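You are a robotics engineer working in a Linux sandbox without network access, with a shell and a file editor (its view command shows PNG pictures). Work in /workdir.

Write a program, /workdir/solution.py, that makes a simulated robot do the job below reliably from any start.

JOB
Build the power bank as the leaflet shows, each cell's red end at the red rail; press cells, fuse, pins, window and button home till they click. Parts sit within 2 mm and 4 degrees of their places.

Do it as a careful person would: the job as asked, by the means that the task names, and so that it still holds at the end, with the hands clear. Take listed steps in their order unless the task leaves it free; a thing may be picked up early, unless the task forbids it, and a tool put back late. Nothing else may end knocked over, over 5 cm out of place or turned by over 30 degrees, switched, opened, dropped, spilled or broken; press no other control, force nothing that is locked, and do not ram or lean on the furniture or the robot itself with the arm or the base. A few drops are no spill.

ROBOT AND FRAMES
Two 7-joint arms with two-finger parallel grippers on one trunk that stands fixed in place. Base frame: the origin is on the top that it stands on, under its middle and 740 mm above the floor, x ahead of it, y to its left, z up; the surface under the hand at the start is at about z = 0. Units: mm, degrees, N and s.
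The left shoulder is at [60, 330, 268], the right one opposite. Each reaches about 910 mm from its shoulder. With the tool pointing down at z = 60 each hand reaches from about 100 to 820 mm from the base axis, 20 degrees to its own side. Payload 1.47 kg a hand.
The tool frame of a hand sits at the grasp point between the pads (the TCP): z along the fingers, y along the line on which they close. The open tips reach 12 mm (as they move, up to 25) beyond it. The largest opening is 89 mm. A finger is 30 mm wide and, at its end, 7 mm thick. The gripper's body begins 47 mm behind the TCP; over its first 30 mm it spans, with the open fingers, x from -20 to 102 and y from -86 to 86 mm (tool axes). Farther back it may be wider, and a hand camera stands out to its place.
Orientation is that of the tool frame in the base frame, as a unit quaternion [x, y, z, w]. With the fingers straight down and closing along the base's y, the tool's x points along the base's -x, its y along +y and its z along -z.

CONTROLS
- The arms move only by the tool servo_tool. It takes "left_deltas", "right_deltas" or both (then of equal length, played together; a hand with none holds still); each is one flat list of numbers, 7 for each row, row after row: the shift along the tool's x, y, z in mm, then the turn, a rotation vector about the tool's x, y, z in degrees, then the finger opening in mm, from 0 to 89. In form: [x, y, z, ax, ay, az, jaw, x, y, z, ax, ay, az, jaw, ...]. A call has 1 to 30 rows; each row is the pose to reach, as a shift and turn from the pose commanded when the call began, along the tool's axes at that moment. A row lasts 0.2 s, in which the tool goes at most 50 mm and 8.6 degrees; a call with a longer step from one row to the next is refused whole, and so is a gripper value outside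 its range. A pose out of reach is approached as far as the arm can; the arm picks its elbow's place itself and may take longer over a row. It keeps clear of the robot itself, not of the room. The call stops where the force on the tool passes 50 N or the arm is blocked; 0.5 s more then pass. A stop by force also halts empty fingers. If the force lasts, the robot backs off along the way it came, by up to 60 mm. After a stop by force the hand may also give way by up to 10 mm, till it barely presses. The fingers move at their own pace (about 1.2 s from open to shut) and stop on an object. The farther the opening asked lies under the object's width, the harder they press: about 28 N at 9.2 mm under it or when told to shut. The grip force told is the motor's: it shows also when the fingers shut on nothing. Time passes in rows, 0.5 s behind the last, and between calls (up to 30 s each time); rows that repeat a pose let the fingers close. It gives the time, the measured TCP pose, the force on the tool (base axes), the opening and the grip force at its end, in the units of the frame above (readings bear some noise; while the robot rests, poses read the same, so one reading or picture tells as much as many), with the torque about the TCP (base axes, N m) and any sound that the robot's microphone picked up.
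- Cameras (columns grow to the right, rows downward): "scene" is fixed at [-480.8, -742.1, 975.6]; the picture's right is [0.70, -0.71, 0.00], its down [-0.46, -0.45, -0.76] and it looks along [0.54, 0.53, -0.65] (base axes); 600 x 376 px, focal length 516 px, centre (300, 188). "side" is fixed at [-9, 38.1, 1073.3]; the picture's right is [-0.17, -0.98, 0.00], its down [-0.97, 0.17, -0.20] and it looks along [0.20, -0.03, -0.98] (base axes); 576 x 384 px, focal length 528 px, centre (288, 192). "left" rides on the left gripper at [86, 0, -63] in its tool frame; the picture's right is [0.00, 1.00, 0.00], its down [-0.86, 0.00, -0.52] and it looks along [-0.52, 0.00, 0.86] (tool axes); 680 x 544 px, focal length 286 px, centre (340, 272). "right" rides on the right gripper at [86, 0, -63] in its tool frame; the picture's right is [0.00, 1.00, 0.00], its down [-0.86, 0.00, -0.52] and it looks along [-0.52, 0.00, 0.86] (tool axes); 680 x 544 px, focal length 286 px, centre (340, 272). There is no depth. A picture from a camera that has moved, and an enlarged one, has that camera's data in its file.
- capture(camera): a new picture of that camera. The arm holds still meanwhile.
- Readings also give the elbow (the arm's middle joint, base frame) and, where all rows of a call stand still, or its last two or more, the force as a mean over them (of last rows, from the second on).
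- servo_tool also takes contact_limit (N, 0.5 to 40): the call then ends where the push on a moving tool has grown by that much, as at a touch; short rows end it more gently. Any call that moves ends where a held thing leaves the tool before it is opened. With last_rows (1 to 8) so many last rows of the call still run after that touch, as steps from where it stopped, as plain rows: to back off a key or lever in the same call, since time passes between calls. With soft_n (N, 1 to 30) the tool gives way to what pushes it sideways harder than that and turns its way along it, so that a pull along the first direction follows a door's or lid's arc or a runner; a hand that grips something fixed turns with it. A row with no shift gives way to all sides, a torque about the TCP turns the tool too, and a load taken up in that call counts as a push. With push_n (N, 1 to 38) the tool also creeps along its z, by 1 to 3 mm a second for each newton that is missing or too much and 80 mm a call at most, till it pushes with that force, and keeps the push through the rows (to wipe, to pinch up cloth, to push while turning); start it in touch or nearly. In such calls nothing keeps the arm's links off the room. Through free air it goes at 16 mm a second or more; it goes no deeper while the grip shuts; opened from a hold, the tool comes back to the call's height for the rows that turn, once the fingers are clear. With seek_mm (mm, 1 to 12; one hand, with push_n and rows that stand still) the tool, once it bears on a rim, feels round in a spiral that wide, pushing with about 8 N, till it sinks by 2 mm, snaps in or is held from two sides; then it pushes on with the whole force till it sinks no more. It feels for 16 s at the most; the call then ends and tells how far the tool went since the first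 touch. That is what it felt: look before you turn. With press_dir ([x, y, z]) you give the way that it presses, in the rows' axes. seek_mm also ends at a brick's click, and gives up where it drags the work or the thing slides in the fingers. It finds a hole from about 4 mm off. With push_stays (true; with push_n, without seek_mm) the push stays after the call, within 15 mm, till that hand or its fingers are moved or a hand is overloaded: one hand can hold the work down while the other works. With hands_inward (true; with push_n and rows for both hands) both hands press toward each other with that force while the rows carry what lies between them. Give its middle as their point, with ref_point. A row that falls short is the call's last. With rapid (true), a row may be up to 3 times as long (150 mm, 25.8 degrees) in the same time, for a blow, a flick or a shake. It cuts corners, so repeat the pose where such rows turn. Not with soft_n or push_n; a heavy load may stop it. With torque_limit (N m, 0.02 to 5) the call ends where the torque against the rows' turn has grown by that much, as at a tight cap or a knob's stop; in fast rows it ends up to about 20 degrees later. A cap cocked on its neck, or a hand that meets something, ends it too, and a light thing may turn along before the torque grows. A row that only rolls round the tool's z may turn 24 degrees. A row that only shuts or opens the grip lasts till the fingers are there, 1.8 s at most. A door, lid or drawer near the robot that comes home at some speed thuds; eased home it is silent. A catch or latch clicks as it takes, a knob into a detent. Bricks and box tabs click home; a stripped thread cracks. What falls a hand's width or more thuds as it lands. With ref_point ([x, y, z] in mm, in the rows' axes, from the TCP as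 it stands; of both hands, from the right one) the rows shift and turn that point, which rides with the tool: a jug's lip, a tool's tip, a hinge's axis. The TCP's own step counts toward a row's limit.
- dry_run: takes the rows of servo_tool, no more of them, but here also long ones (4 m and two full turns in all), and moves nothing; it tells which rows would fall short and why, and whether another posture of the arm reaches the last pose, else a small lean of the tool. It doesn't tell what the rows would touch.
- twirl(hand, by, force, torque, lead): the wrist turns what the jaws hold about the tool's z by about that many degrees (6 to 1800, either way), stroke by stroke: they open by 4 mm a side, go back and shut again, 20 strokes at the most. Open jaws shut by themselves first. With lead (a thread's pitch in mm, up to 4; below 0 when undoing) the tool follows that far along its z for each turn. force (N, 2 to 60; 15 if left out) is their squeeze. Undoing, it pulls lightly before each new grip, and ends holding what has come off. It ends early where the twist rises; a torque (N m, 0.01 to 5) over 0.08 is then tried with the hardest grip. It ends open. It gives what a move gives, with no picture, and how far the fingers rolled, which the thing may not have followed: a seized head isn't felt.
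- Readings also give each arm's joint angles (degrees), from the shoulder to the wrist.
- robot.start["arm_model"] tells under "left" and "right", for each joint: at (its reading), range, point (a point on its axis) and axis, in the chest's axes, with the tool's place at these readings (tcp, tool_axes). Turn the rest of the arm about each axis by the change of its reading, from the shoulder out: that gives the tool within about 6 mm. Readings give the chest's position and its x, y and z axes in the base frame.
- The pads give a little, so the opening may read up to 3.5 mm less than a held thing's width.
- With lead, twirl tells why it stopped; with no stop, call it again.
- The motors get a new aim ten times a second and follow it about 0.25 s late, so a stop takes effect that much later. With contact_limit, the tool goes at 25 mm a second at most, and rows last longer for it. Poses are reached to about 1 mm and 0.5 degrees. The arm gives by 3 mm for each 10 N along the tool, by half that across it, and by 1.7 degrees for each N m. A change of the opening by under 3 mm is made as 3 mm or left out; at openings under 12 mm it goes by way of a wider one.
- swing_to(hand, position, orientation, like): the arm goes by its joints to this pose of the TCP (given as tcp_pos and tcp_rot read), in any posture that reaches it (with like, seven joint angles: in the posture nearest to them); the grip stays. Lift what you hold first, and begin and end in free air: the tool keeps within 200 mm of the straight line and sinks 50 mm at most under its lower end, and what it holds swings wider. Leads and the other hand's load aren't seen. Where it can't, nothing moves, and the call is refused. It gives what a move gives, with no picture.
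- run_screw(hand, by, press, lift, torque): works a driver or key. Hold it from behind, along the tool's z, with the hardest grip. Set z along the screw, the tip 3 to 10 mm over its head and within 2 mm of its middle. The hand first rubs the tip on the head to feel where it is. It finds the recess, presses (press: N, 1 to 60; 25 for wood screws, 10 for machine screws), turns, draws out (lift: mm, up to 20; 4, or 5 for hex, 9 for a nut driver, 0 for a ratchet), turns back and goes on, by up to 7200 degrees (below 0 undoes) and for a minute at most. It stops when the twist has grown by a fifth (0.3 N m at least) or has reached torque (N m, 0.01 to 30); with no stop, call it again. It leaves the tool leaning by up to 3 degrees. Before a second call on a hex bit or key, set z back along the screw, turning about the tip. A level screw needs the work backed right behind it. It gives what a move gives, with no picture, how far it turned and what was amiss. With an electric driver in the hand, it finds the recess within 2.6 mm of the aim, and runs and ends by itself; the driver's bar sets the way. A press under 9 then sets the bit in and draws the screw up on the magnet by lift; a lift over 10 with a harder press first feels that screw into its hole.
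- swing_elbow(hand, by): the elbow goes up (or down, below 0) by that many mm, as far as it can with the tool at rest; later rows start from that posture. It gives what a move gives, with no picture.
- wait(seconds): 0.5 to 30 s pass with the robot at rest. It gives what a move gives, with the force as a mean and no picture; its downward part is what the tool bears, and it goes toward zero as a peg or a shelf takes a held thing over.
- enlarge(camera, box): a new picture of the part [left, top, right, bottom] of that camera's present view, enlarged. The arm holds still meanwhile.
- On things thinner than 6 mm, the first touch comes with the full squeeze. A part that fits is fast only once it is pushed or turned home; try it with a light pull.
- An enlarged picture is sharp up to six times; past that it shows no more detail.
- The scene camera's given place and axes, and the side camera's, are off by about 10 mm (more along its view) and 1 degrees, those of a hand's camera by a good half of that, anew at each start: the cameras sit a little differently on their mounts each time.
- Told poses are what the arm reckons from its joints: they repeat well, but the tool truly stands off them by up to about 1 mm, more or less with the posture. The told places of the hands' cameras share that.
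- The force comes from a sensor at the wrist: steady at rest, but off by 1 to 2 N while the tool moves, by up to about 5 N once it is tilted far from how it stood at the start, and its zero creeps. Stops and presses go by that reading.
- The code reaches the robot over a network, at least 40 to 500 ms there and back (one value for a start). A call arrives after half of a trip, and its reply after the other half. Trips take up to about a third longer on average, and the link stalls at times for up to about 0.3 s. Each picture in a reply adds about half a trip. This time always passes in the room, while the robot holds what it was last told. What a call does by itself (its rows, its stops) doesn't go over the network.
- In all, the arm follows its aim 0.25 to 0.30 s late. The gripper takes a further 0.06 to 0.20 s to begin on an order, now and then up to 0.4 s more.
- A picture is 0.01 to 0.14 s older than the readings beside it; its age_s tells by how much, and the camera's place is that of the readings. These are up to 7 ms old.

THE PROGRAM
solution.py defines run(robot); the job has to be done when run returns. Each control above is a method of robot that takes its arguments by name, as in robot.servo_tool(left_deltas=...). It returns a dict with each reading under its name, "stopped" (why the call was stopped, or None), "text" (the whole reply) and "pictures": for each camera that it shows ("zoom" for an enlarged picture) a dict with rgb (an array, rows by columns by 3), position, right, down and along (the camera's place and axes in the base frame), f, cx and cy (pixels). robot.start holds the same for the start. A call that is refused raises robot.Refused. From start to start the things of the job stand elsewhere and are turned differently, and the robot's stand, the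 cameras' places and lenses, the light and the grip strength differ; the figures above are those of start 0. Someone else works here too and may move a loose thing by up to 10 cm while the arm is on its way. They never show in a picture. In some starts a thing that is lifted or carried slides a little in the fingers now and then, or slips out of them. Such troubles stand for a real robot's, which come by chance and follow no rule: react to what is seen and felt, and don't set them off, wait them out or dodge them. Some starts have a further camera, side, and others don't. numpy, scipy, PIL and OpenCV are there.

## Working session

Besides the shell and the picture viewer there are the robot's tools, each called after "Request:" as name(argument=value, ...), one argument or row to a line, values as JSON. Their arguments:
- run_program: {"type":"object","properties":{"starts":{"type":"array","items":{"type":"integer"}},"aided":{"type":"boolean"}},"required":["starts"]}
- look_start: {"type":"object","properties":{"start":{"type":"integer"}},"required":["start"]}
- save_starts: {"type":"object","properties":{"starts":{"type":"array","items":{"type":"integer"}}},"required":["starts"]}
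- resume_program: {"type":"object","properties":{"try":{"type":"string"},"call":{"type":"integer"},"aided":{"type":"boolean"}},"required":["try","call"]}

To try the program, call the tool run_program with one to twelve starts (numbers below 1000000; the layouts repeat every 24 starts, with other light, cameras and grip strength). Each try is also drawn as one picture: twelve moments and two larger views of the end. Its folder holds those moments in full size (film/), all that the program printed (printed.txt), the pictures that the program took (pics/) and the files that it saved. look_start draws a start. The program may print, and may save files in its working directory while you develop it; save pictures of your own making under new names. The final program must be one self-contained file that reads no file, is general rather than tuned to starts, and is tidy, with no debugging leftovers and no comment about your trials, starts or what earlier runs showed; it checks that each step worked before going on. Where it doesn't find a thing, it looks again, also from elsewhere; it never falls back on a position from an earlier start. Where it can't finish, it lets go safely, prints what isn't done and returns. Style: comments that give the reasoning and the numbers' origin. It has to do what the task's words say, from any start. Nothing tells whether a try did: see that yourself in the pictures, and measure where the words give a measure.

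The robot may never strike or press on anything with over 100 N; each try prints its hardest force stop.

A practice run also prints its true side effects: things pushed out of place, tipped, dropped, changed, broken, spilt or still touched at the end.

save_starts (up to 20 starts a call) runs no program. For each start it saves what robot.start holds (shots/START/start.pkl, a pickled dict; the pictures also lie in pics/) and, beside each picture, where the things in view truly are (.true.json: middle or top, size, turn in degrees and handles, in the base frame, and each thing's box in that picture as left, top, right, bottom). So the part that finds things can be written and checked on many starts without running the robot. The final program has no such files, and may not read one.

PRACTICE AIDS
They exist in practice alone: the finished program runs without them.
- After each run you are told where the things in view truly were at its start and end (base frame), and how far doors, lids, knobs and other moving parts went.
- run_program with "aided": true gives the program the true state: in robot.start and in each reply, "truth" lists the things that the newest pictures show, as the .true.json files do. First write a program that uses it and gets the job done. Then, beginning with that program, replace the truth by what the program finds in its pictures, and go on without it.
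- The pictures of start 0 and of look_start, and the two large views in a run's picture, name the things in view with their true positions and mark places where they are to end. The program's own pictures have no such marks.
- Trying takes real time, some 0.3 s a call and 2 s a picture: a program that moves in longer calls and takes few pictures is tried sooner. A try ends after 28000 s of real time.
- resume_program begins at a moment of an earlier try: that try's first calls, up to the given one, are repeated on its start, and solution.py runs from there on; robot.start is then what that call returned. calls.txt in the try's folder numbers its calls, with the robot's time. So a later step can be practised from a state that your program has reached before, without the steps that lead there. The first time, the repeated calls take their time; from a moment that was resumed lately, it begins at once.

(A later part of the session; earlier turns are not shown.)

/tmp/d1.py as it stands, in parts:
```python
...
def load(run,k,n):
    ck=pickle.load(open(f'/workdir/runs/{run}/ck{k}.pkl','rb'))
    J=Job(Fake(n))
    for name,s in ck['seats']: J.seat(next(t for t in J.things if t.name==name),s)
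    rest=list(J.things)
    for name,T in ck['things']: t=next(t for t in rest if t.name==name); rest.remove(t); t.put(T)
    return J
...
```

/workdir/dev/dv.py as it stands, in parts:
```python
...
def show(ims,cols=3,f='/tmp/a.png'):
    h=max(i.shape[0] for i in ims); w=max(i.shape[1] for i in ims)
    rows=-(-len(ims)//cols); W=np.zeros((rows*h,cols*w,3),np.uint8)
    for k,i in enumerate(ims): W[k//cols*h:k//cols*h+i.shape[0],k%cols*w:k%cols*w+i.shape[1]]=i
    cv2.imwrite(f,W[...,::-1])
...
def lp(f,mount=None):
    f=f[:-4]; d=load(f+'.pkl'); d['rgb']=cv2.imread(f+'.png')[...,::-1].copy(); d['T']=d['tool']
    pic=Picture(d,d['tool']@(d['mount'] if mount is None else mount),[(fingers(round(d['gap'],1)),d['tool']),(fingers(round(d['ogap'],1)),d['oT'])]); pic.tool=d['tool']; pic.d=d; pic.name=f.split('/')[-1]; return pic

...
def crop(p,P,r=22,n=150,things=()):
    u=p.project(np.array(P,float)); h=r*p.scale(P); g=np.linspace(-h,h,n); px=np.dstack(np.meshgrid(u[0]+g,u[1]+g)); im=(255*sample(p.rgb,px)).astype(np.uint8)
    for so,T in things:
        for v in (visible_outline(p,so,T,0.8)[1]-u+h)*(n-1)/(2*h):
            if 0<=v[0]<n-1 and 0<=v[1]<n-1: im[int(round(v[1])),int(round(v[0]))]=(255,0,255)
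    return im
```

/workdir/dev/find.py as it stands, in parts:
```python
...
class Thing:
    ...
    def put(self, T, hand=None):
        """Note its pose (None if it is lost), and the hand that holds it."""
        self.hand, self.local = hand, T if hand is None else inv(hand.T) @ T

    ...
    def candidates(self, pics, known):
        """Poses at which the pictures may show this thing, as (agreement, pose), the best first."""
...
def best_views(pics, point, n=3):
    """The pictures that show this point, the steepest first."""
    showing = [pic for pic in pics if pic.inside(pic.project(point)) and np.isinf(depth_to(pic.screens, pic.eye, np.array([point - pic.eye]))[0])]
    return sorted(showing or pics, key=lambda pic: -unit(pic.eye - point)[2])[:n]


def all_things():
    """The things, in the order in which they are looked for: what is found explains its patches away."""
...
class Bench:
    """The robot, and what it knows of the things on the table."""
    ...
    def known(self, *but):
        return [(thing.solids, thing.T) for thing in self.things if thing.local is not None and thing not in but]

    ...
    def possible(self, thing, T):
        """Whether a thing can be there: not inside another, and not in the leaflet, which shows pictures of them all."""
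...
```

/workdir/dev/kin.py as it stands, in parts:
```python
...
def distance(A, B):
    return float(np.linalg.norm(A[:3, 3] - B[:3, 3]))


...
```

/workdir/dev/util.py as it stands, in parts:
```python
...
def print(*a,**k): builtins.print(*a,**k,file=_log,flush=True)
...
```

```bash
cd /workdir; cut -c1-150 runs/030_start13/log.txt
```

```text
right -40 camout45 0 r 76 5.0 t the robot's body [8.5]
right -40 camout45 20 r 76 5.0 t the robot's body [9.6]
right -40 camout25 0 r 82 5.0 t the robot's body [9.9]
right -40 camout25 20 r 82 5.0 t the robot's body [10.9]
right -40 camin45 0 r 76 4.0 t the robot's body [2.3]
right -40 camin45 20 r 76 4.0 t the robot's body [2.3]
right -40 roll30 0 r 90 3.0 t the robot's body [15.6]
right -40 roll30 20 r 90 3.0 t the robot's body [7.2]
right -40 roll45 0 r 74 3.0 t the robot's body [3.6]
right -40 roll45 20 r 74 3.0 t the robot's body [-3.2]
right -40 roll-30 0 r 88 5.0 t the robot's body [13.6]
right -40 roll-30 20 r 88 5.0 t the robot's body [5.2]
NOWAY right 0 0 [246.97 330.    96.97] [226.97 330.    31.97]
skip camout45 there is no way for the right arm
SWING REFUSED right [40.2, 10.3, 11.8, 107.4, 39.0, 76.1, 58.1] [115.9, 49.2, -48.4, 92.6, 121.7, 41.3, 52.1] [115.2, 40.0, -120.0, 130.1, 9.8, 55.0, 
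SWING OFF right [ 73.  73. -29.  27.  49.  96.  60.] [-1.8 -1.4 10.   0.4 -8.9 -1.8  1.7]
right 0 camout25 0 r 86 5.0 t the robot's body [13.9]
right 0 camout25 20 r 86 5.0 t the robot's body [14.9]
NOWAY right 0 0 [246.97 330.    96.97] [226.97 330.    31.97]
skip camin45 there is no way for the right arm
NOWAY right 0 0 [242.   330.   100.78] [222.   330.    35.78]
skip roll30 there is no way for the right arm
NOWAY right 0 0 [246.97 330.    96.97] [226.97 330.    31.97]
skip roll45 there is no way for the right arm
NOWAY right 0 0 [242.   330.   100.78] [222.   330.    35.78]
skip roll-30 there is no way for the right arm
left 0 camout45 0 r 80 4.0 t the robot's body [12.6]
left 0 camout45 20 r 80 4.0 t the robot's body [13.5]
left 0 camout25 0 r 90 4.0 t the robot's body [11.7]
left 0 camout25 20 r 90 4.0 t the robot's body [11.7]
left 0 camin45 0 r 80 4.0 t the robot's body [6.2]
left 0 camin45 20 r 80 4.0 t the robot's body [6.2]
left 0 roll30 0 r 94 3.0 t the robot's body [19.7]
left 0 roll30 20 r 94 3.0 t the robot's body [11.2]
left 0 roll45 0 r 78 4.0 t the robot's body [7.6]
left 0 roll45 20 r 78 4.0 t the robot's body [0.8]
left 0 roll-30 0 r 92 5.0 t the robot's body [17.7]
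left 0 roll-30 20 r 92 5.0 t the robot's body [9.2]
NOWAY right 0 0 [221.92 423.49  96.97] [204.6  413.49  31.97]
skip camout45 there is no way for the right arm
NOWAY right 0 0 [216.01 420.07 101.75] [198.69 410.07  36.75]
skip camout25 there is no way for the right arm
NOWAY right 0 0 [221.92 423.49  96.97] [204.6  413.49  31.97]
skip camin45 there is no way for the right arm
NOWAY right 0 0 [217.62 421.   100.78] [200.3  411.    35.78]
skip roll30 there is no way for the right arm
NOWAY right 0 0 [221.92 423.49  96.97] [204.6  413.49  31.97]
skip roll45 there is no way for the right arm
NOWAY right 0 0 [217.62 421.   100.78] [200.3  411.    35.78]
skip roll-30 there is no way for the right arm
```

```bash
cd /workdir; python3 - <<'E'
import json,glob,collections
c=collections.Counter()
for d in glob.glob('/workdir/shots/*'):
    c.update({t['name'] for f in glob.glob(d+'/pics/*.true.json') for t in json.load(open(f))['things']})
print(c)
E
cat /tmp/v1.py; cat dev/tf.py
```

```text
Counter({'socket board': 24, 'torch module': 24, 'cell pad': 24, 'power bank lid': 24, 'power bank case': 24, 'flat fuse': 24, 'round cell': 24, 'corner pin': 24})
import sys; sys.path.insert(0,'/workdir/dev')
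from dv import *
from find import *
RUN={2:'015',**{k:'016' for k in (1,3,4,5,6,7,8,9,10,11,12)},**{k:'017' for k in (0,13,14,15,16)},**{k:'019' for k in (17,18,19)},**{k:'027' for k in (20,21,22,23)}}
ims=[]
for a in sys.argv[1:]:
    n,name,*k=a.split(':'); n=int(n)
    pics=[lp(f) for f in sorted(glob.glob(f'/workdir/runs/{RUN[n]}_start{n}/p*sur.png'))][:4]
    th=all_things()
    for t,(_,T) in zip(th,load(f'/workdir/dev/found/{n}.pkl')): t.put(T)
    t=[t for t in th if t.name==name][int(k[0]) if k else 0]
    p=best_views(pics,t.place)[0]
    im=crop(p,t.place,55,380,[(t.solids,t.T)]); cv2.putText(im,a,(5,15),0,.5,(255,255,0),1); ims.append(im)
    print(a,t.place,'up',t.T[2,:3],'low',apply(t.T,t.points)[:,2].min())
show(ims,4)
from dv import *
import find
from find import *
import time
NAMES={'case':'power bank case','lid':'power bank lid','pad':'cell pad','cell':'round cell','pin':'corner pin','torch':'torch module','fuse':'flat fuse','board':'socket board'}
def one(run,n):
    pics=[lp(f) for f in sorted(glob.glob(f'/workdir/runs/{run}_start{n}/p*sur.png'))][:4]
    B=Bench.__new__(Bench); B.things=all_things(); B.case,*B.trays=B.things[:3]; tr=truth(n); t0=time.time(); out=f'{n}: '; L=[]
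    find.print=lambda *a: L.append(a)
    B.search(pics,B.things)
    for name in dict.fromkeys(t.name for t in B.things):
        group=[t for t in B.things if t.name==name]; got=[t for t in group if t.T is not None]
        err=[min([np.linalg.norm(t.place-x['centre']) for x in tr if x['name']==NAMES.get(name)] or [0]) for t in got]
        if name=='pin': err=sorted(err)[:3]
        sc=[l[2] for l in L if l[:2]==('found',name)]; no=[l[2] for l in L if l[:2]==('  not',name) and all(np.linalg.norm(l[3]-t.T[:3,3])>25 for t in got)]
        out+=f"{name[:3]} {100*min(sc or [0]):.0f}"+(f"/{100*max(no):.0f}" if no else '')+(f" e{max(err):.0f}" if got and max(err)>3 else '')+(' MISSING' if len(got)<len(group) else '')+'; '
    print(out,round(time.time()-t0),flush=True)
    pickle.dump([(t.name,t.T) for t in B.things],open(f'/workdir/dev/found/{n}.pkl','wb'))
if __name__=='__main__':
    from multiprocessing import Pool
    def f(a): one(*a.split(':')[:1],int(a.split(':')[1]))
    cv2.setNumThreads(1)
    with Pool(2) as p: p.map(f,sys.argv[1:],1)
```

```bash
cd /workdir/dev; export OMP_NUM_THREADS=1; python3 /tmp/v1.py 0:window 4:window 13:window 14:window 2>&1 | tail -5; python3 - <<'E'
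import cv2,glob,numpy as np
fs=sorted(glob.glob('/workdir/runs/017_start0/p*sur.png'))[:4]
cv2.imwrite('/tmp/b.png',np.hstack([cv2.imread(f)[150:950,200:1150] for f in fs[1:3]]))
E
```

```text
0:window [ 134.7  -319.35    4.92] up [-0.14  0.04  0.99] low -1.1699196347250282
4:window [158.32 102.08   8.82] up [-0.    0.02  1.  ] low 3.9248462143774474
13:window [156.37  72.92   5.83] up [-0.04  0.18  0.98] low -0.532664537801292
14:window [144.7  -62.12   4.78] up [-0.   -0.02  1.  ] low -0.1611878379810907
```

View /tmp/a.png

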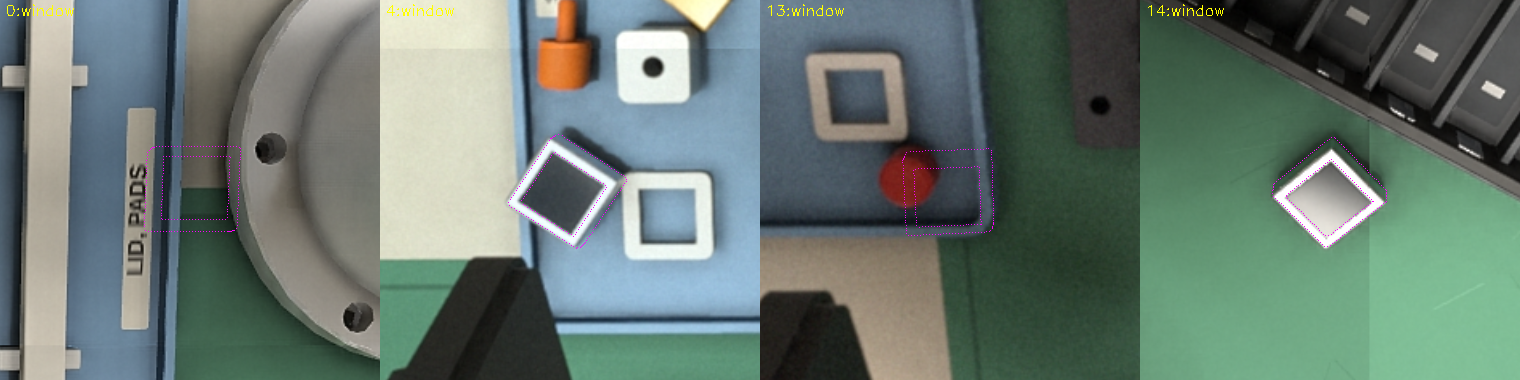

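View /tmp/b.png

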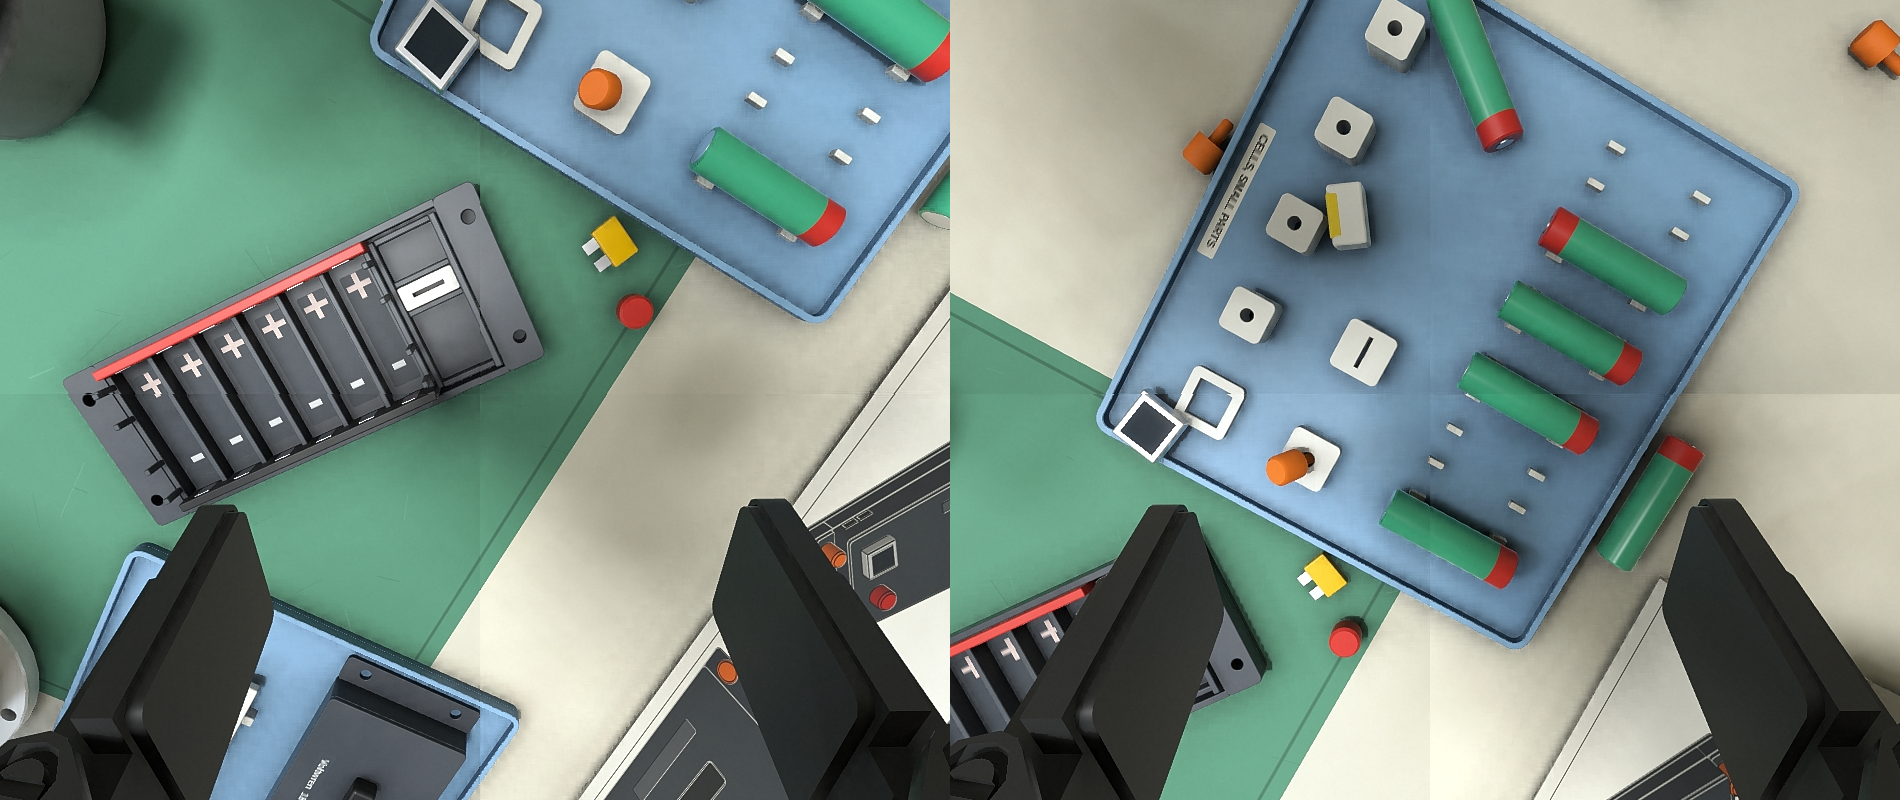

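```bash
cd /workdir/dev; cat vis.py
```

```text
#IMPORTS
from kin import *
#END
from scipy.spatial import ConvexHull


class Solid:
    """A convex piece of a thing, with its colour. Only pieces with a colour lend their outline to a fit. An edge
    counts by its length, up to longest mm."""

    def __init__(self, points, colour=None, weight=1.0, longest=np.inf):
        hull = ConvexHull(points)
        self.points, self.colour, self.weight, self.longest = hull.points[hull.vertices], colour, weight, longest
        _, first, face = np.unique(np.round(hull.equations, 4) + 0.0, axis=0, return_index=True, return_inverse=True)
        self.planes, face = hull.equations[first], face.ravel()
        edges = [(*np.delete(hull.simplices[i], k), face[i], face[j]) for i, around in enumerate(hull.neighbors)
                 for k, j in enumerate(around) if face[i] < face[j]]
        edges = np.array(edges)
        self.ends, self.sides = hull.points[edges[:, :2]], edges[:, 2:]
        self.low, self.high = self.points.min(axis=0), self.points.max(axis=0)
        self.middle = (self.low + self.high) / 2
        self.radius = np.linalg.norm(self.points - self.middle, axis=1).max()

    def outline(self, eye, spacing):
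        """Points on the outline as seen from the eye, and the edges' directions there."""
        facing = self.planes[:, :3] @ eye + self.planes[:, 3] > 0
        ends = self.ends[facing[self.sides[:, 0]] != facing[self.sides[:, 1]]]
        way = ends[:, 1] - ends[:, 0]
        if not len(way):
            return np.empty((2, 0, 3))
        length = np.linalg.norm(way, axis=1)
        n, share = int(np.clip(length.sum() / spacing, 12, 160)), np.minimum(length, self.longest)
        reach = np.cumsum(share)
        at = (np.arange(n) + 0.5) * reach[-1] / n
        k = np.searchsorted(reach, at)
        return ends[k, 1] - way[k] * ((reach[k] - at) / share[k])[:, None], unit(way[k])

    def placed(self, T, weight=1.0):
        return Solid(apply(T, self.points), self.colour, self.weight * weight, self.longest)

    def entry(self, eye, rays):
        """How far along each ray (in its lengths) it enters this piece; inf where it passes by."""
        rate = rays @ self.planes[:, :3].T
        at = -(self.planes[:, :3] @ eye + self.planes[:, 3]) / np.where(np.abs(rate) < 1e-9, 1e-9, rate)
        enter, leave = np.where(rate < -1e-9, at, 0).max(axis=1), np.where(rate >= -1e-9, at, np.inf).min(axis=1)
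        return np.where(enter < leave, enter, np.inf)


def gaps(points, things, most):
    """For sets of points (sets, points, 3): how near each set comes to each piece of these (solids, pose) that any
    comes nearer than most. Below 0 is inside."""
    found = [np.full(len(points), float(most))]
    low, high = points.min(axis=0), points.max(axis=0)
    centres, spread = (low + high) / 2, np.linalg.norm(high - low, axis=1, keepdims=True) / 2
    for solids, T in things:
        local = apply(inv(T), centres)[:, None]
        outside = np.maximum(np.maximum([s.low for s in solids] - local, local - [s.high for s in solids]), 0)
        near = np.linalg.norm(outside, axis=2) < spread + 1.5 * most
        for k in np.nonzero(near.any(axis=0))[0]:
            planes = (solids[k].planes @ inv(T)).astype(np.float32)
            these = points[:, near[:, k]].astype(np.float32).reshape(-1, 3)
            gap = (planes[:, :3] @ these.T + planes[:, 3:]).max(axis=0).reshape(len(points), -1).min(axis=1)
            found.append(np.minimum(gap, most))
    return np.array(found)


def box(x, y, z, colour=None, bevel=0.0, corner=0.0, weight=1.0, longest=np.inf):
    """A box between these bounds; bevel cuts all its edges, corner rounds the upright ones."""
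    middle, half = np.mean([x, y, z], axis=1), np.abs(np.diff([x, y, z])[:, 0]) / 2
    signs = np.array([(a, b, c) for a in (-1, 1) for b in (-1, 1) for c in (-1, 1)])
    if corner:
        cuts = [(corner - (corner - b) * np.cos(a), corner - (corner - b) * np.sin(a), bevel - b)
                for a in np.linspace(0, np.pi / 2, 4) for b in {0.0, bevel}]
    else:
        cuts = bevel * (1 - np.eye(3))
    return Solid(np.vstack([middle + signs * (half - cut) for cut in cuts]), colour, weight, longest)


def rod(radius, z, colour=None, bevels=(0, 0), at=(0, 0), weight=1.0):
    """An upright cylinder, with these bevels at its foot and its top."""
    a = np.arange(24) * np.pi / 12
    ring = np.column_stack([np.cos(a), np.sin(a)]) * 1.004          # the polygon's mean radius is then the circle's
    levels = {(radius - bevels[0], z[0]), (radius, z[0] + bevels[0]), (radius, z[1] - bevels[1]), (radius - bevels[1], z[1])}
    return Solid(np.vstack([np.column_stack([at + r * ring, np.full(24, h)]) for r, h in levels]), colour, weight)


def band(value, low, high, soft):
    return np.clip(np.minimum(value - low, high - value) / soft + 0.5, 0, 1)


# Hue (degrees), saturation and brightness of each colour; the bounds lie midway between the things' own colours.
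COLOURS = {'red': ((-20, 13), (0.5, 2), (0.1, 2)), 'orange': ((14, 32), (0.52, 2), (0.12, 2)),
           'yellow': ((34, 64), (0.5, 2), (0.2, 2)), 'green': ((138, 175), (0.46, 2), (0.12, 2)),
           'pcb': ((95, 165), (0.33, 2), (0.06, 0.5)), 'blue': ((188, 228), (0.16, 2), (0.22, 2)),
           'white': ((-99, 400), (-1, 0.27), (0.36, 2)), 'grey': ((-99, 400), (-1, 0.22), (-1, 0.52)),
           'black': ((-99, 400), (-1, 2), (-1, 0.24)), 'metal': ((-99, 400), (-1, 0.25), (0.25, 2))}


class Picture:
    """A picture with the true pose of its camera (x right, y down, z along the view) and what hides things in it."""

    def __init__(self, shot, camera, screens=()):
        self.rgb = shot['rgb']
        self.f, self.centre = shot['f'], np.array([shot['cx'], shot['cy']]) - 0.5     # pixel (0, 0) has its middle at 0.5
        self.T, self.screens = camera, list(screens)
        self.size = np.array(self.rgb.shape[1::-1])
        # the square root evens out the edges in the shade and those in the light; whole numbers save memory
        self.smooth = cv2.GaussianBlur((np.sqrt(np.arange(256) / 255 + 0.01) * 65000).astype(np.uint16)[self.rgb], (0, 0), 0.7)
        self.maps = {}

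    def like(self, colour):
        """How like that colour each pixel is, from 0 to 255."""
        if colour not in self.maps:
            planes = cv2.split(cv2.cvtColor(cv2.GaussianBlur(self.rgb, (0, 0), 0.6), cv2.COLOR_RGB2HSV_FULL))
            level = np.arange(256) / 256
            scales = ((level * 360 + 30) % 360 - 30, level, level)
            like = np.full(self.rgb.shape[:2], 255, np.uint8) if colour != 'white' else 255 - self.like('blue')    # trays in the glare
            for plane, scale, bounds, soft in zip(planes, scales, COLOURS[colour], (5, 0.1, 0.1)):
                like = cv2.multiply(like, cv2.LUT(plane, (255 * band(scale, *bounds, soft)).astype(np.uint8)), scale=1 / 255)
            self.maps[colour] = like
        return self.maps[colour]

    @property
    def eye(self):
        return self.T[:3, 3]

    def project(self, points):
        c = apply(inv(self.T), points)
        return self.centre + self.f * c[..., :2] / np.maximum(c[..., 2:], 1.0)

    def rays(self, pixels):
        d = (np.asarray(pixels, float) - self.centre) / self.f
        return np.concatenate([d, np.ones(d.shape[:-1] + (1,))], axis=-1) @ self.T[:3, :3].T

    def on_level(self, pixels, z):
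        d = self.rays(pixels)
        return self.eye + d * ((z - self.eye[2]) / np.minimum(d[..., 2], -1e-6))[..., None]

    def inside(self, pixels, margin=0.0):
        return np.all((pixels >= margin) & (pixels <= self.size - 1 - margin), axis=-1)

    def scale(self, point):
        """Pixels for a mm at this point."""
        return self.f / max(apply(inv(self.T), point)[2], 1.0)


def sample(image, pixels):
    """The image's values at these pixels, from 0 to 1."""
    values = cv2.remap(image, pixels.astype(np.float32), None, cv2.INTER_LINEAR, borderMode=cv2.BORDER_REPLICATE)
    return values * np.float32(1 / np.iinfo(image.dtype).max)


def depth_to(things, eye, rays):
    """How far along each ray the nearest of these (solids, pose) lies."""
    t, ways = np.full(len(rays), np.inf), unit(rays)
    for solids, T in things:
        local_eye, local = apply(inv(T), eye), rays @ T[:3, :3]
        offsets = apply(T, [s.middle for s in solids]) - eye
        misses = (offsets ** 2).sum(axis=1)[:, None] - (offsets @ ways.T) ** 2
        near = misses < np.array([[s.radius ** 2] for s in solids])
        for k in np.nonzero(near.any(axis=1))[0]:
            t[near[k]] = np.minimum(t[near[k]], solids[k].entry(local_eye, local[near[k]]))
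    return t


def visible_outline(pic, solids, T, spacing, screens=()):
    """The outline points of a thing at pose T that the picture can show: their places, pixels, outward normals, pieces."""
    eye = apply(inv(T), pic.eye)
    found = [(*s.outline(eye, spacing), k) for k, s in enumerate(solids) if s.colour]
    points, along = (np.vstack([f[i] for f in found]) for i in (0, 1))
    piece = np.concatenate([np.full(len(f[0]), f[2]) for f in found])
    outward = unit(np.cross(along, points - eye))
    outward *= np.sign(np.einsum('ij,ij->i', outward, points - np.array([s.middle for s in solids])[piece]))[:, None]
    world = apply(T, points)
    pixels = pic.project(world)
    normals = pic.project(apply(T, points + 0.1 * along)) - pixels
    normals = unit(normals[:, ::-1] * (1, -1))
    normals *= np.sign(np.einsum('ij,ij->i', normals, pic.project(apply(T, points + 0.1 * outward)) - pixels))[:, None]
    seen = pic.inside(pixels, 3)
    # a ray that passes just outside the outline must get that far; other things must leave room to both sides
    rays = apply(T, points + 0.15 * outward)[seen] - pic.eye
    reach = 1 - 0.6 / np.linalg.norm(rays, axis=1)
    clear = depth_to([(solids, T)], pic.eye, rays) > reach
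    others = [*pic.screens, *screens]
    if others:
        rays = np.vstack([apply(T, points + side * outward)[seen] for side in (-0.7, 0.7)]) - pic.eye
        clear &= (depth_to(others, pic.eye, rays) > 1 - 1.5 / np.linalg.norm(rays, axis=1)).reshape(2, -1).all(axis=0)
    seen[seen] = clear
    return world[seen], pixels[seen], normals[seen], piece[seen]


def find_edges(pic, pixels, normals, reach, inner=None):
    """The best edge along each normal within reach pixels: its offset and its strength.
    inner(pixels) tells how like the piece's own colour the picture is there."""
    n = int(np.ceil(reach)) + 3
    t = np.arange(-n, n + 1.0)
    line = pixels[:, None] + t[None, :, None] * normals[:, None]
    sideways = normals[:, None, ::-1] * (1, -1)
    profile = sum(sample(pic.smooth, line + k * sideways) for k in (-1.2, 0, 1.2)) / 3
    step = np.zeros(line.shape[:2])
    step[:, 1:-1] = np.linalg.norm(profile[:, 2:] - profile[:, :-2], axis=2)
    merit = np.minimum(step, 0.12) + 0.15 * step
    if inner is not None:
        like = np.pad(inner(line), ((0, 0), (4, 4)), mode='edge')
        before = sum(like[:, k:k + len(t)] for k in (0, 1, 2)) / 3
        after = sum(like[:, k:k + len(t)] for k in (6, 7, 8)) / 3
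        merit = merit * (0.1 + before) * (1.3 - after)
    merit *= np.exp(-0.5 * (t / reach) ** 2)
    merit[:, 1:-1] *= (step[:, 1:-1] >= step[:, 2:]) & (step[:, 1:-1] >= step[:, :-2])
    best = np.argmax(merit[:, 2:-2], axis=1) + 2
    rows = np.arange(len(best))
    a, b, c = (step[rows, best + k] for k in (-1, 0, 1))
    offset = t[best] + np.clip(0.5 * (a - c) / np.minimum(a - 2 * b + c, -1e-6), -0.5, 0.5)
    return offset, np.where(merit[rows, best] > 0, b, 0.0)


def moved(T, change):
    """The pose T shifted by change[:3] and turned about its own origin by the rotation vector change[3:], in base axes."""
    return pose(Rotation.from_rotvec(change[3:]).as_matrix() @ T[:3, :3], T[:3, 3] + change[:3])


def edge_rows(pic, world, normals, origin):
    """How each outline point moves along its normal, in pixels, as the thing shifts and turns about the origin."""
    c = apply(inv(pic.T), world)
    g = np.column_stack([normals, -np.einsum('ij,ij->i', normals, c[:, :2]) / c[:, 2]]) * pic.f / c[:, 2:]
    g = g @ pic.T[:3, :3].T
    return np.hstack([g, np.cross(world - origin, g)])


def edge_terms(pic, solids, T, reach, screens=()):
    """Edges near the thing's outline (reach in mm): their rows and offsets in mm, their weights and their pieces."""
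    scale = pic.scale(T[:3, 3])
    world, pixels, normals, piece = visible_outline(pic, solids, T, max(0.7, 2.5 / scale), screens)
    offset, strength = np.zeros((2, len(piece)))
    colours = np.array([s.colour or '' for s in solids])[piece]
    for colour in set(colours):
        these = colours == colour
        inner = (lambda line: sample(pic.like(colour), line)) if colour in COLOURS else None
        offset[these], strength[these] = find_edges(pic, pixels[these], normals[these], max(reach * scale, 1.5), inner)
    weight = np.array([s.weight for s in solids])[piece] * np.clip((strength - 0.015) / 0.06, 0, 1)
    return edge_rows(pic, world, normals, T[:3, 3]) / scale, offset / scale, weight, piece


def stiffness(shifts, turns, axes=np.eye(3)):
    """The information in knowing a pose to within these mm and degrees, along these axes."""
    A = np.kron(np.eye(2), axes[:3, :3])
    return A @ np.diag(1 / np.r_[np.broadcast_to(shifts, 3), np.radians(np.broadcast_to(turns, 3))] ** 2) @ A.T


def offset_of(T, start):
    return np.r_[T[:3, 3] - start[:3, 3], Rotation.from_matrix(T[:3, :3] @ start[:3, :3].T).as_rotvec()]


VIEW_ERROR = stiffness(0.3, 0.05)                                   # how well the arm knows where its camera is


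def solve_edges(terms, prior, drift, slack, tolerance):
    """One robust step for the unknowns and for each view's own error. terms: for each view its rows for the unknowns,
    its rows for its own error, offsets and weights. drift: how far the unknowns are from their prior's middle."""
    step, own = np.zeros(len(prior)), np.zeros_like(slack)
    for width in (2 * tolerance, tolerance, tolerance):
        H, g, kept = prior.copy(), -prior @ drift, []
        for (A, B, offset, weight), before, now in zip(terms, slack, own):
            w = weight / (1 + ((offset - A @ step - B @ now) / width) ** 2) ** 2 / 0.5 ** 2     # 0.5 mm: neighbours err alike
            Aw, Bw = A.T * w, B.T * w
            spread = np.linalg.inv(Bw @ B + VIEW_ERROR)
            pull, link = Bw @ offset - VIEW_ERROR @ before, Aw @ B
            H += Aw @ A - link @ spread @ link.T
            g += Aw @ offset - link @ spread @ pull
            kept.append((spread, pull, link))
        step = np.linalg.solve(H, g)
        own = np.array([spread @ (pull - link.T @ step) for spread, pull, link in kept])
    return step, own


def fit(solids, T, pics, prior, reaches=(3, 2, 1.2, 0.8, 0.8), screens=(), middle=None):
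    """The pose near T at which the thing's outline lies on edges in all the pictures, as the arm reckons it from where it
    took the last one, and the share of the outline that does."""
    middle = T if middle is None else middle
    slack = np.zeros((len(pics), 6))
    for reach in reaches:
        found = [edge_terms(pic, solids, moved(T, d), reach, screens) for pic, d in zip(pics, slack)]
        step, own = solve_edges([(A, A, offset, w) for A, offset, w, _ in found], prior, offset_of(T, middle), slack, reach / 2)
        T, slack = moved(T, step), slack + own
    hits, count = 0.0, 1e-9
    for pic, (A, offset, w, piece), d in zip(pics, found, own):
        hits += np.sum(w * (np.abs(offset - A @ (step + d)) < 0.25 + 0.6 / pic.scale(T[:3, 3])))
        count += sum(solids[k].weight for k in piece)
    return moved(T, slack[-1]), hits / count


def lattice(radius, step, heights=(0,)):
    """Shifts on a level grid, at each of these heights."""
    line = np.arange(-int(radius / step), int(radius / step) + 1) * step
    return np.array([(x, y, z) for x in line for y in line for z in heights], float)


def agreement(pics, solids, T, shifts=np.zeros((1, 3)), blur=1.0, screens=()):
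    """For each shift of the thing, how well its outline agrees with the pictures, from 0 to 1: blur mm inside it
    there should be the piece's colour, and as far outside something else."""
    total, count = np.zeros(len(shifts)), 10.0
    spacing = max(1.5 * blur, sum(s.radius for s in solids if s.colour) / 60)
    for pic in pics:
        world, _, normals, piece = visible_outline(pic, solids, T, spacing, screens)
        colours = np.array([s.colour or '' for s in solids])[piece]
        weight = np.array([s.weight for s in solids])[piece]
        for colour in sorted(set(colours)):
            these = colours == colour
            c = (apply(inv(pic.T), world[these])[:, None] + shifts @ pic.T[:3, :3]).astype(np.float32)
            at = c[..., :2] * (np.float32(pic.f) / c[..., 2:]) + pic.centre.astype(np.float32)
            side = (normals[these, None] * max(blur * pic.scale(T[:3, 3]), 2.2)).astype(np.float32)
            value = np.clip((np.linalg.norm(sample(pic.smooth, at - side) - sample(pic.smooth, at + side), axis=2) - 0.02) / 0.08, 0, 1)
            if colour in COLOURS:
                value *= (0.2 + 0.8 * sample(pic.like(colour), at - side)) * (1 - 0.4 * sample(pic.like(colour), at + side))
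            total += weight[these] @ (value * pic.inside(at))
        count += weight.sum()
    return total / count


def match(solids, poses, pics, shifts, blur=1.0, screens=()):
    """Each of the poses with the shift that suits it best, as (agreement, pose), the best first."""
    found = []
    for T in poses:
        scores = agreement(pics, solids, T, shifts, blur, screens)
        found.append((scores.max(), shift(*shifts[scores.argmax()]) @ T))
    return sorted(found, key=lambda f: -f[0])


def uncovered(pic, things, margin=2.5):
    """1 where the picture shows none of these things and none of its own screens, else 0."""
    mask = np.ones(pic.rgb.shape[:2], np.uint8)
    for solids, T in (*things, *pic.screens):
        for solid in solids:
            points = apply(T, solid.points)
            if apply(inv(pic.T), points)[:, 2].min() > 5:
                hull = cv2.convexHull(np.clip(pic.project(points), -1e4, 1e4).round().astype(np.int32))
                cv2.fillConvexPoly(mask, hull, 0)
                cv2.polylines(mask, [hull], True, 0, int(2 * margin * pic.f / pic.eye[2]) + 1)
    return mask


TABLE_X, TABLE_Y = np.arange(20, 480, dtype=np.float32), np.arange(-480, 500, dtype=np.float32)    # where parts may be


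def from_above(pic, image, z):
    """The image as a map of the table at height z, a pixel for each mm; 0 where it shows nothing."""
    lens = np.array([[pic.f, 0, pic.centre[0]], [0, pic.f, pic.centre[1]], [0, 0, 1]])
    H = lens @ pic.T[:3, :3].T @ np.column_stack([EX, EY, (TABLE_X[0], TABLE_Y[0], z) - pic.eye])
    ahead = H[2, 0] * (TABLE_X - TABLE_X[0]) + H[2, 1] * (TABLE_Y - TABLE_Y[0])[:, None] + H[2, 2] > 0
    return ahead * cv2.warpPerspective(image, H, (len(TABLE_X), len(TABLE_Y)), flags=cv2.INTER_LINEAR | cv2.WARP_INVERSE_MAP)


def patches(pics, colour, z, known=(), thin=1):
    """The patches of a colour that the known things don't explain, as if they lay at height z: each one's middle,
    length and direction in degrees. What is thinner than thin mm is left out. The pictures are taken together, as the
    fingers hide a part of each, and then one by one, as glare bleaches colours in some."""
    votes, found = [], []
    for pic in pics:
        x, y, height = pic.eye.astype(np.float32)
        steep = 1 / (1 + ((TABLE_X - x) ** 2 + (TABLE_Y[:, None] - y) ** 2) / height ** 2) ** 3
        like = from_above(pic, pic.like(colour) * uncovered(pic, known), z)
        votes.append(steep * from_above(pic, uncovered(pic, ()), z) * (like - np.float32(115)))
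    for vote in (sum(votes), *votes):
        mask = cv2.morphologyEx((vote > 0).astype(np.uint8), cv2.MORPH_OPEN, cv2.getStructuringElement(cv2.MORPH_ELLIPSE, (thin, thin)))
        for contour in cv2.findContours(mask, cv2.RETR_LIST, cv2.CHAIN_APPROX_SIMPLE)[0]:
            if cv2.contourArea(contour, True) < 0:                  # an outer border, not that of a hole
                (x, y), size, angle = cv2.minAreaRect(contour)
                found.append((np.array([TABLE_X[0] + x, TABLE_Y[0] + y, z], float), max(size) + 1, angle + 90 * (size[1] > size[0])))
    return found
```

```bash
cd /workdir/dev; cat shapes.py; cat dv.py
```

```text
#IMPORTS
from arm import *
#END

# The things' shapes in mm, measured in close pictures. Each frame is the case's once the part is at its place: x towards
# the fuse holder, y towards the red rail, z up.
SIDES = (-1, 1)
BAYS = -72.05 + 22.2 * np.arange(6)
CORNERS = [(96.5 * a, 28.0 * b) for a in SIDES for b in SIDES]


def mark(x, y, z, colour, weight=1.0):
    """A patch or an opening in a level face."""
    return box(x, y, (z, z + 0.04), colour, weight=weight)


def hole(radius, at, z, colour='edge', weight=1.0):
    return rod(radius, (z, z + 0.04), colour, at=at, weight=weight)


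CASE = ([box((-86, 86), (-41, 41), (0, 3)), box((-84.6, 51.5), (33.2, 37.6), (3, 18), 'red', bevel=0.5),
         box((-84.6, 51.5), (-37.6, -33.2), (3, 18), bevel=0.5), box((81.4, 84.6), (-36, 36), (3, 14), bevel=0.5),
         box((52, 54.2), (-35.5, 35.8), (3, 9)), box((55, 81), (2.7, 13.3), (3, 10.9)),
         box((55, 81), (2.7, 13.3), (10.9, 11), 'white', corner=1), mark((60.5, 75.5), (7.07, 8.93), 11, 'edge')]
        + [box((54.2, 81.4), y, (3, 9)) for y in ((-35.5, -33.5), (-0.2, 1.8), (13.9, 15.9), (33.8, 35.8))]
        + [box((86 * a, 104 * a), (-41, 41), (0, 12), 'grey', bevel=0.3, corner=3) for a in SIDES]
        + [box((-86, 86), (38 * a, 41 * a), (0, 12), 'grey', bevel=0.3, weight=0.3) for a in SIDES]
        + [hole(2.87, at, 12, 'black') for at in CORNERS]
        + [box((x - 1.5, x + 1.5), (-33.2, 33.2), (3, 12), bevel=0.4) for x in np.r_[BAYS - 11.1, BAYS[-1] + 11.1]]
        + [box((x - 1.4, x + 1.4), (y - 1.4, y + 1.4), (12, 25)) for x in (-83.15, 50.05) for y in (-27.9, -12.1, 12.1, 27.9)]
        + [mark((x - a, x + a), (y - b, y + b), 3, 'white') for x in BAYS
           for y, a, b in ((21.85, 5.93, 1.33), (21.85, 1.33, 5.93), (-18.5, 3.28, 1.55))])
LID = ([box((-87.9, 87.9), (-41, 41), (0, 18), 'grey', bevel=0.5, corner=3),
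        box((-47.6, 7.6), (-6.5, 6.5), (17, 27.3), 'edge', bevel=0.8, corner=1.5),
        mark((60, 75.9), (-25.75, -9.8), 18, 'edge', 2), hole(3.2, (67.9, 18.05), 18, weight=2)]
       + [box((84 * a, 104 * a), (-41, 41), (0, 3.5), 'grey', bevel=0.3, corner=3) for a in SIDES]
       + [hole(3.3, at, 3.5) for at in CORNERS])
BOARD = ([box((-13, 13), (-16, 16), (0, 8.9), 'pcb', bevel=0.3), box((-9, 9), (-8, 6), (8, 15), 'black', bevel=0.2),
          box((-12, -4), (8, 15.8), (8, 15.1), 'grey', bevel=0.7)]
         + [box((0.75 * a, 12.2 * a), (-15.9, -8.1), (8, 15), 'metal', bevel=0.15) for a in SIDES])
TORCH = [box((-13, 13), (-8, 7), (0, 15), 'edge', bevel=0.9), box((-9.5, 9.5), (6, 8), (2, 14.8), 'edge', bevel=0.6, weight=0.5),
         box((-9, 9), (3, 7.8), (14.7, 15.05), 'yellow', weight=2)]
FUSE = ([box((-9.4, 9.4), (-2.6, 2.6), (0, 12.15), 'yellow', bevel=0.55)]
        + [box((2.1 * a, 7.1 * a), (-0.3, 0.3), (-6.35, 0.5), 'edge', weight=1.5) for a in SIDES])
CELL = [rod(9, (-32.2, 22.2), 'green', (0.7, 0)), rod(9, (22.2, 32.2), 'red', (0, 0.7), weight=1.5)]
PAD = [box((-67, 67), (-6, 6), (0, 4.9)), box((-66.8, 66.8), (-5.8, 5.8), (4.9, 5), 'white', longest=30)]    # its flanks lie in the shade
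PIN = [rod(6.8, (0, 13.05), 'orange', (0, 1.3)), rod(2.5, (-12, 1), 'orange', (1, 0), weight=1.5)]
WINDOW = [box((-11.9, 11.9), (-11.9, 11.9), (0, 6.3), 'metal', bevel=0.7), mark((-8.9, 8.9), (-8.9, 8.9), 6.5, 'black', 2),
          box((-7.6, 7.6), (-7.6, 7.6), (-3, 0.5))]
BUTTON = [rod(7.4, (0, 7.9), 'red', (0, 1)), rod(2.95, (-5, 1), 'red', (1.1, 0), weight=1.5), hole(6.4, (0, 0), 7.9, weight=0.5)]


def tray(a, b):
    """A tray with these half sides: its floor is 4 mm high, its rim 9."""
    return ([box((-a, a), (-b, b), (0, 4), corner=6)]
            + [box((s * (a - 3), s * a), (5 - b, b - 5), (0, 9), 'edge', weight=0.3) for s in SIDES]
            + [box((5 - a, a - 5), (s * (b - 3), s * b), (0, 9), 'edge', weight=0.3) for s in SIDES])


def stand(x, y, a, b, top):
    """A white stand on a tray; only its top is bright enough to go by."""
    return [box((x - a, x + a), (y - b, y + b), (4, top - 0.1)), box((x - a, x + a), (y - b, y + b), (top - 0.1, top), 'white', corner=min(a, b) / 4)]


PARTS_TRAY = tray(115, 125) + sum([stand(-71.5, -45 + 45 * k, 10, 10, 16) for k in range(4)]
                                  + [stand(-71.5, -90, 13, 13, 9), stand(-19.5, -90, 12, 12, 9), stand(-19.5, -35, 12, 12, 12)]
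                                  + [stand(55.5 + 22 * a, -89 + 36 * k + 9 * b, 4, 1.5, 9) for k in range(6) for a in SIDES for b in SIDES], [])
LID_TRAY = tray(113, 112) + sum([stand(x, 40 * a, 12, 3, 11) for x in (-75, -30) for a in SIDES], [])


def tongue(half, y, z, corner):
    """A black plate whose two corners at the far end are rounded."""
    rim = [(half - corner + corner * np.cos(a), z[1] - corner + corner * np.sin(a)) for a in np.linspace(0, np.pi / 2, 4)]
    return Solid(np.array([(s * x, v, w) for x, w in [*rim, (half, z[0])] for s in SIDES for v in y]), 'black')


@functools.lru_cache(None)
def fingers(gap):
    """The fingers at this opening, in the tool frame: pad, plate, rib and the linkage behind them."""
    tip, half = tip_reach(gap), gap / 2 + 0.15
    return [solid for a in SIDES for solid in (
        tongue(14.7, (a * half, a * (half + 3)), (tip - 37.5, tip - 1.2), 2.9),
        tongue(16, (a * (half + 2), a * (half + 6.9)), (tip - 39.8, tip), 3.8),
        tongue(7.8, (a * (half + 6), a * (half + 13.9)), (tip - 45, tip - 7.9), 5.5),
        box((-17, 19), (a * (half + 2), a * (half + 24)), (tip - 75, tip - 37)))]
import sys,glob,pickle
sys.path.insert(0,'/workdir/dev')
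from shapes import *
np.set_printoptions(precision=2,suppress=True,linewidth=200)
def load(f): return pickle.load(open(f,'rb'))
MOUNT=pose(np.column_stack([EY,turn(EY,-31.14)@-EX,turn(EY,-31.14)@EZ]),(86.2,0,-62.7))
def told(p): return pose(Rotation.from_matrix(np.array([p['right'],p['down'],p['along']]).T).as_matrix(),p['position'])
def tool(p):
    T=told(p)@inv(MOUNT); T[:3,3]=p['T'][:3,3]; return T
def overlay(pic,things,scale=1,col=(255,0,255),spacing=0.7):
    im=cv2.resize(pic.rgb,None,fx=scale,fy=scale,interpolation=cv2.INTER_CUBIC) if scale!=1 else pic.rgb.copy()
    for i,(solids,T) in enumerate(things):
        w,px,n,k=visible_outline(pic,solids,T,spacing,[t for j,t in enumerate(things) if j!=i])
        for u in (px+0.5)*scale-0.5:
            im[int(round(u[1])),int(round(u[0]))]=col
    return im
def show(ims,cols=3,f='/tmp/a.png'):
    h=max(i.shape[0] for i in ims); w=max(i.shape[1] for i in ims)
    rows=-(-len(ims)//cols); W=np.zeros((rows*h,cols*w,3),np.uint8)
    for k,i in enumerate(ims): W[k//cols*h:k//cols*h+i.shape[0],k%cols*w:k%cols*w+i.shape[1]]=i
    cv2.imwrite(f,W[...,::-1])
def rect(pic,T,z,xr,yr,s=3,grid=20):
    x,y=np.meshgrid(np.arange(xr[0],xr[1],1/s),np.arange(yr[1],yr[0],-1/s))
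    im=(255*sample(pic.rgb,pic.project(apply(T,np.dstack([x,y,0*x+z]))))).astype(np.uint8)
    for g in range(int(np.ceil(xr[0]/grid))*grid,int(xr[1]),grid):
        u=int((g-xr[0])*s); im[::4,u]=(255,255,0); cv2.putText(im,str(g),(u+2,12),0,.4,(255,0,255),1)
    for g in range(int(np.ceil(yr[0]/grid))*grid+grid,int(yr[1]),grid):
        v=int((yr[1]-g)*s); im[v,::4]=(255,255,0); cv2.putText(im,str(g),(2,v-2),0,.4,(255,0,255),1)
    return im
def lp(f,mount=None):
    f=f[:-4]; d=load(f+'.pkl'); d['rgb']=cv2.imread(f+'.png')[...,::-1].copy(); d['T']=d['tool']
    pic=Picture(d,d['tool']@(d['mount'] if mount is None else mount),[(fingers(round(d['gap'],1)),d['tool']),(fingers(round(d['ogap'],1)),d['oT'])]); pic.tool=d['tool']; pic.d=d; pic.name=f.split('/')[-1]; return pic

import json
def truth(n):
    seen={}
    for f in glob.glob(f'/workdir/shots/{n%24}/pics/*.true.json'):
        for t in json.load(open(f))['things']: seen[(t['name'],tuple(t['centre']))]=t
    return list(seen.values())
def mosaic(pics,z=5,xr=(90,450),yr=(-440,470),s=1.5):
    y,x=np.meshgrid(np.arange(yr[1],yr[0],-1/s),np.arange(xr[1],xr[0],-1/s)); P=np.dstack([x,y,0*x+z]); best=np.zeros(x.shape); im=np.zeros(x.shape+(3,),np.uint8)
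    for p in pics:
        px=p.project(P); w=p.inside(px)*sample(uncovered(p,()),px)*unit(p.eye-P)[...,2]; m=w>best; im[m]=255*sample(p.rgb,px)[m]; best=np.maximum(best,w)
    return im

def crop(p,P,r=22,n=150,things=()):
    u=p.project(np.array(P,float)); h=r*p.scale(P); g=np.linspace(-h,h,n); px=np.dstack(np.meshgrid(u[0]+g,u[1]+g)); im=(255*sample(p.rgb,px)).astype(np.uint8)
    for so,T in things:
        for v in (visible_outline(p,so,T,0.8)[1]-u+h)*(n-1)/(2*h):
            if 0<=v[0]<n-1 and 0<=v[1]<n-1: im[int(round(v[1])),int(round(v[0]))]=(255,0,255)
    return im
```

```bash
cd /workdir/dev; cat > /tmp/w1.py <<'E'
import sys; sys.path.insert(0,'/workdir/dev')
from dv import *
from find import *
import find,vis,time
RUN={2:'015',**{k:'016' for k in (1,3,4,5,6,7,8,9,10,11,12)},**{k:'017' for k in (0,13,14,15,16)},**{k:'019' for k in (17,18,19)},**{k:'027' for k in (20,21,22,23)}}
def one(n):
    pics=[lp(f) for f in sorted(glob.glob(f'/workdir/runs/{RUN[n]}_start{n}/p*sur.png'))][:4]
    B=Bench.__new__(Bench); B.things=all_things(); B.case,*B.trays=B.things[:3]
    for t,(_,T) in zip(B.things,load(f'/workdir/dev/found/{n}.pkl')): t.put(T)
    w=B.things[-1]; w.put(None); t0=time.time()
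    c=[(s,T) for s,T in w.candidates(pics,B.known()) if T is not None and B.possible(w,T)]
    u=[]
    for s,T in c:
        if all(distance(T,V)>15 for _,V in u): u.append((s,T))
    print(n,[(round(float(s),2),T[:3,3].round().astype(int).tolist(),int(np.degrees(np.arccos(T[2,2])))) for s,T in u[:3]],round(time.time()-t0),flush=True)
    T=u[0][1]; im=crop(best_views(pics,T[:3,3])[0],T[:3,3],28,190,[(w.solids,T)]); cv2.putText(im,str(n),(5,15),0,.5,(255,255,0),1); return im
from multiprocessing import Pool
cv2.setNumThreads(1)
with Pool(2) as p: show(p.map(one,[int(a) for a in sys.argv[1:]] or range(24),1),8)
E
export OMP_NUM_THREADS=1 OPENBLAS_NUM_THREADS=1; timeout 500 python3 /tmp/w1.py | sort -n
```

```text
0 [(0.43, [134, -319, 3], 8), (0.43, [170, 72, 10], 2), (0.37, [207, 297, 2], 4)] 1
1 [(0.62, [187, 96, 8], 2), (0.37, [210, -461, 3], 5), (0.24, [230, -263, 7], 16)] 1
2 [(0.74, [293, 21, 2], 2), (0.34, [42, -472, 3], 18), (0.33, [304, 113, 3], 0)] 1
3 [(0.69, [186, 95, 7], 2), (0.34, [417, -180, 9], 7), (0.3, [191, 139, 5], 10)] 1
4 [(0.49, [158, 102, 7], 0), (0.37, [210, -462, 3], 1), (0.21, [334, 183, 6], 12)] 0
5 [(0.52, [175, 76, 10], 16), (0.36, [209, -461, 3], 2), (0.31, [222, -473, 2], 10)] 1
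6 [(0.51, [184, 95, 8], 0), (0.35, [210, -463, 3], 1), (0.31, [340, -222, 7], 18)] 2
7 [(0.69, [160, 152, 7], 1), (0.3, [212, -462, 3], 7), (0.18, [241, 51, 3], 2)] 1
8 [(0.73, [168, 76, 9], 14), (0.21, [125, -319, 8], 5), (0.19, [107, -271, 7], 5)] 1
9 [(0.83, [295, -5, 2], 0), (0.28, [222, -469, 2], 15), (0.27, [310, 146, 3], 4)] 1
10 [(0.8, [167, 101, 9], 16), (0.32, [201, -457, 3], 8), (0.15, [321, 183, 2], 7)] 1
11 [(0.85, [247, 119, 8], 8), (0.34, [423, -282, 8], 16), (0.3, [224, -469, 3], 7)] 1
12 [(0.69, [302, -20, 3], 0), (0.29, [212, -460, 2], 6), (0.25, [65, -9, 3], 14)] 1
13 [(0.5, [156, 73, 4], 10), (0.45, [301, -12, 2], 2), (0.37, [210, -461, 3], 6)] 2
14 [(0.58, [145, -62, 3], 1), (0.22, [302, 111, 9], 10)] 1
15 [(0.77, [187, 95, 9], 3), (0.32, [156, 72, 3], 14), (0.27, [35, -461, 7], 10)] 2
16 [(0.7, [186, 95, 8], 2), (0.28, [212, -463, 2], 10), (0.25, [33, -466, 3], 4)] 1
17 [(0.88, [280, 12, 2], 1), (0.37, [213, -463, 3], 16), (0.36, [195, -459, 7], 4)] 1
18 [(0.64, [187, 94, 9], 3), (0.24, [304, 146, 9], 13), (0.23, [195, 141, 8], 7)] 1
19 [(0.67, [298, -56, 3], 1), (0.27, [303, 147, 8], 15), (0.26, [194, 142, 7], 24)] 1
20 [(0.68, [304, 7, 3], 1), (0.33, [216, -463, 4], 5), (0.17, [52, 25, 2], 5)] 1
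21 [(0.66, [196, 92, 10], 0), (0.32, [153, 112, 2], 13), (0.25, [304, 184, 3], 8)] 1
22 [(0.59, [161, 85, 7], 3), (0.39, [217, -465, 3], 5), (0.2, [335, 149, 5], 13)] 1
23 [(0.75, [187, 95, 8], 2), (0.31, [180, -459, 9], 15), (0.31, [416, -267, 9], 30)] 1
```

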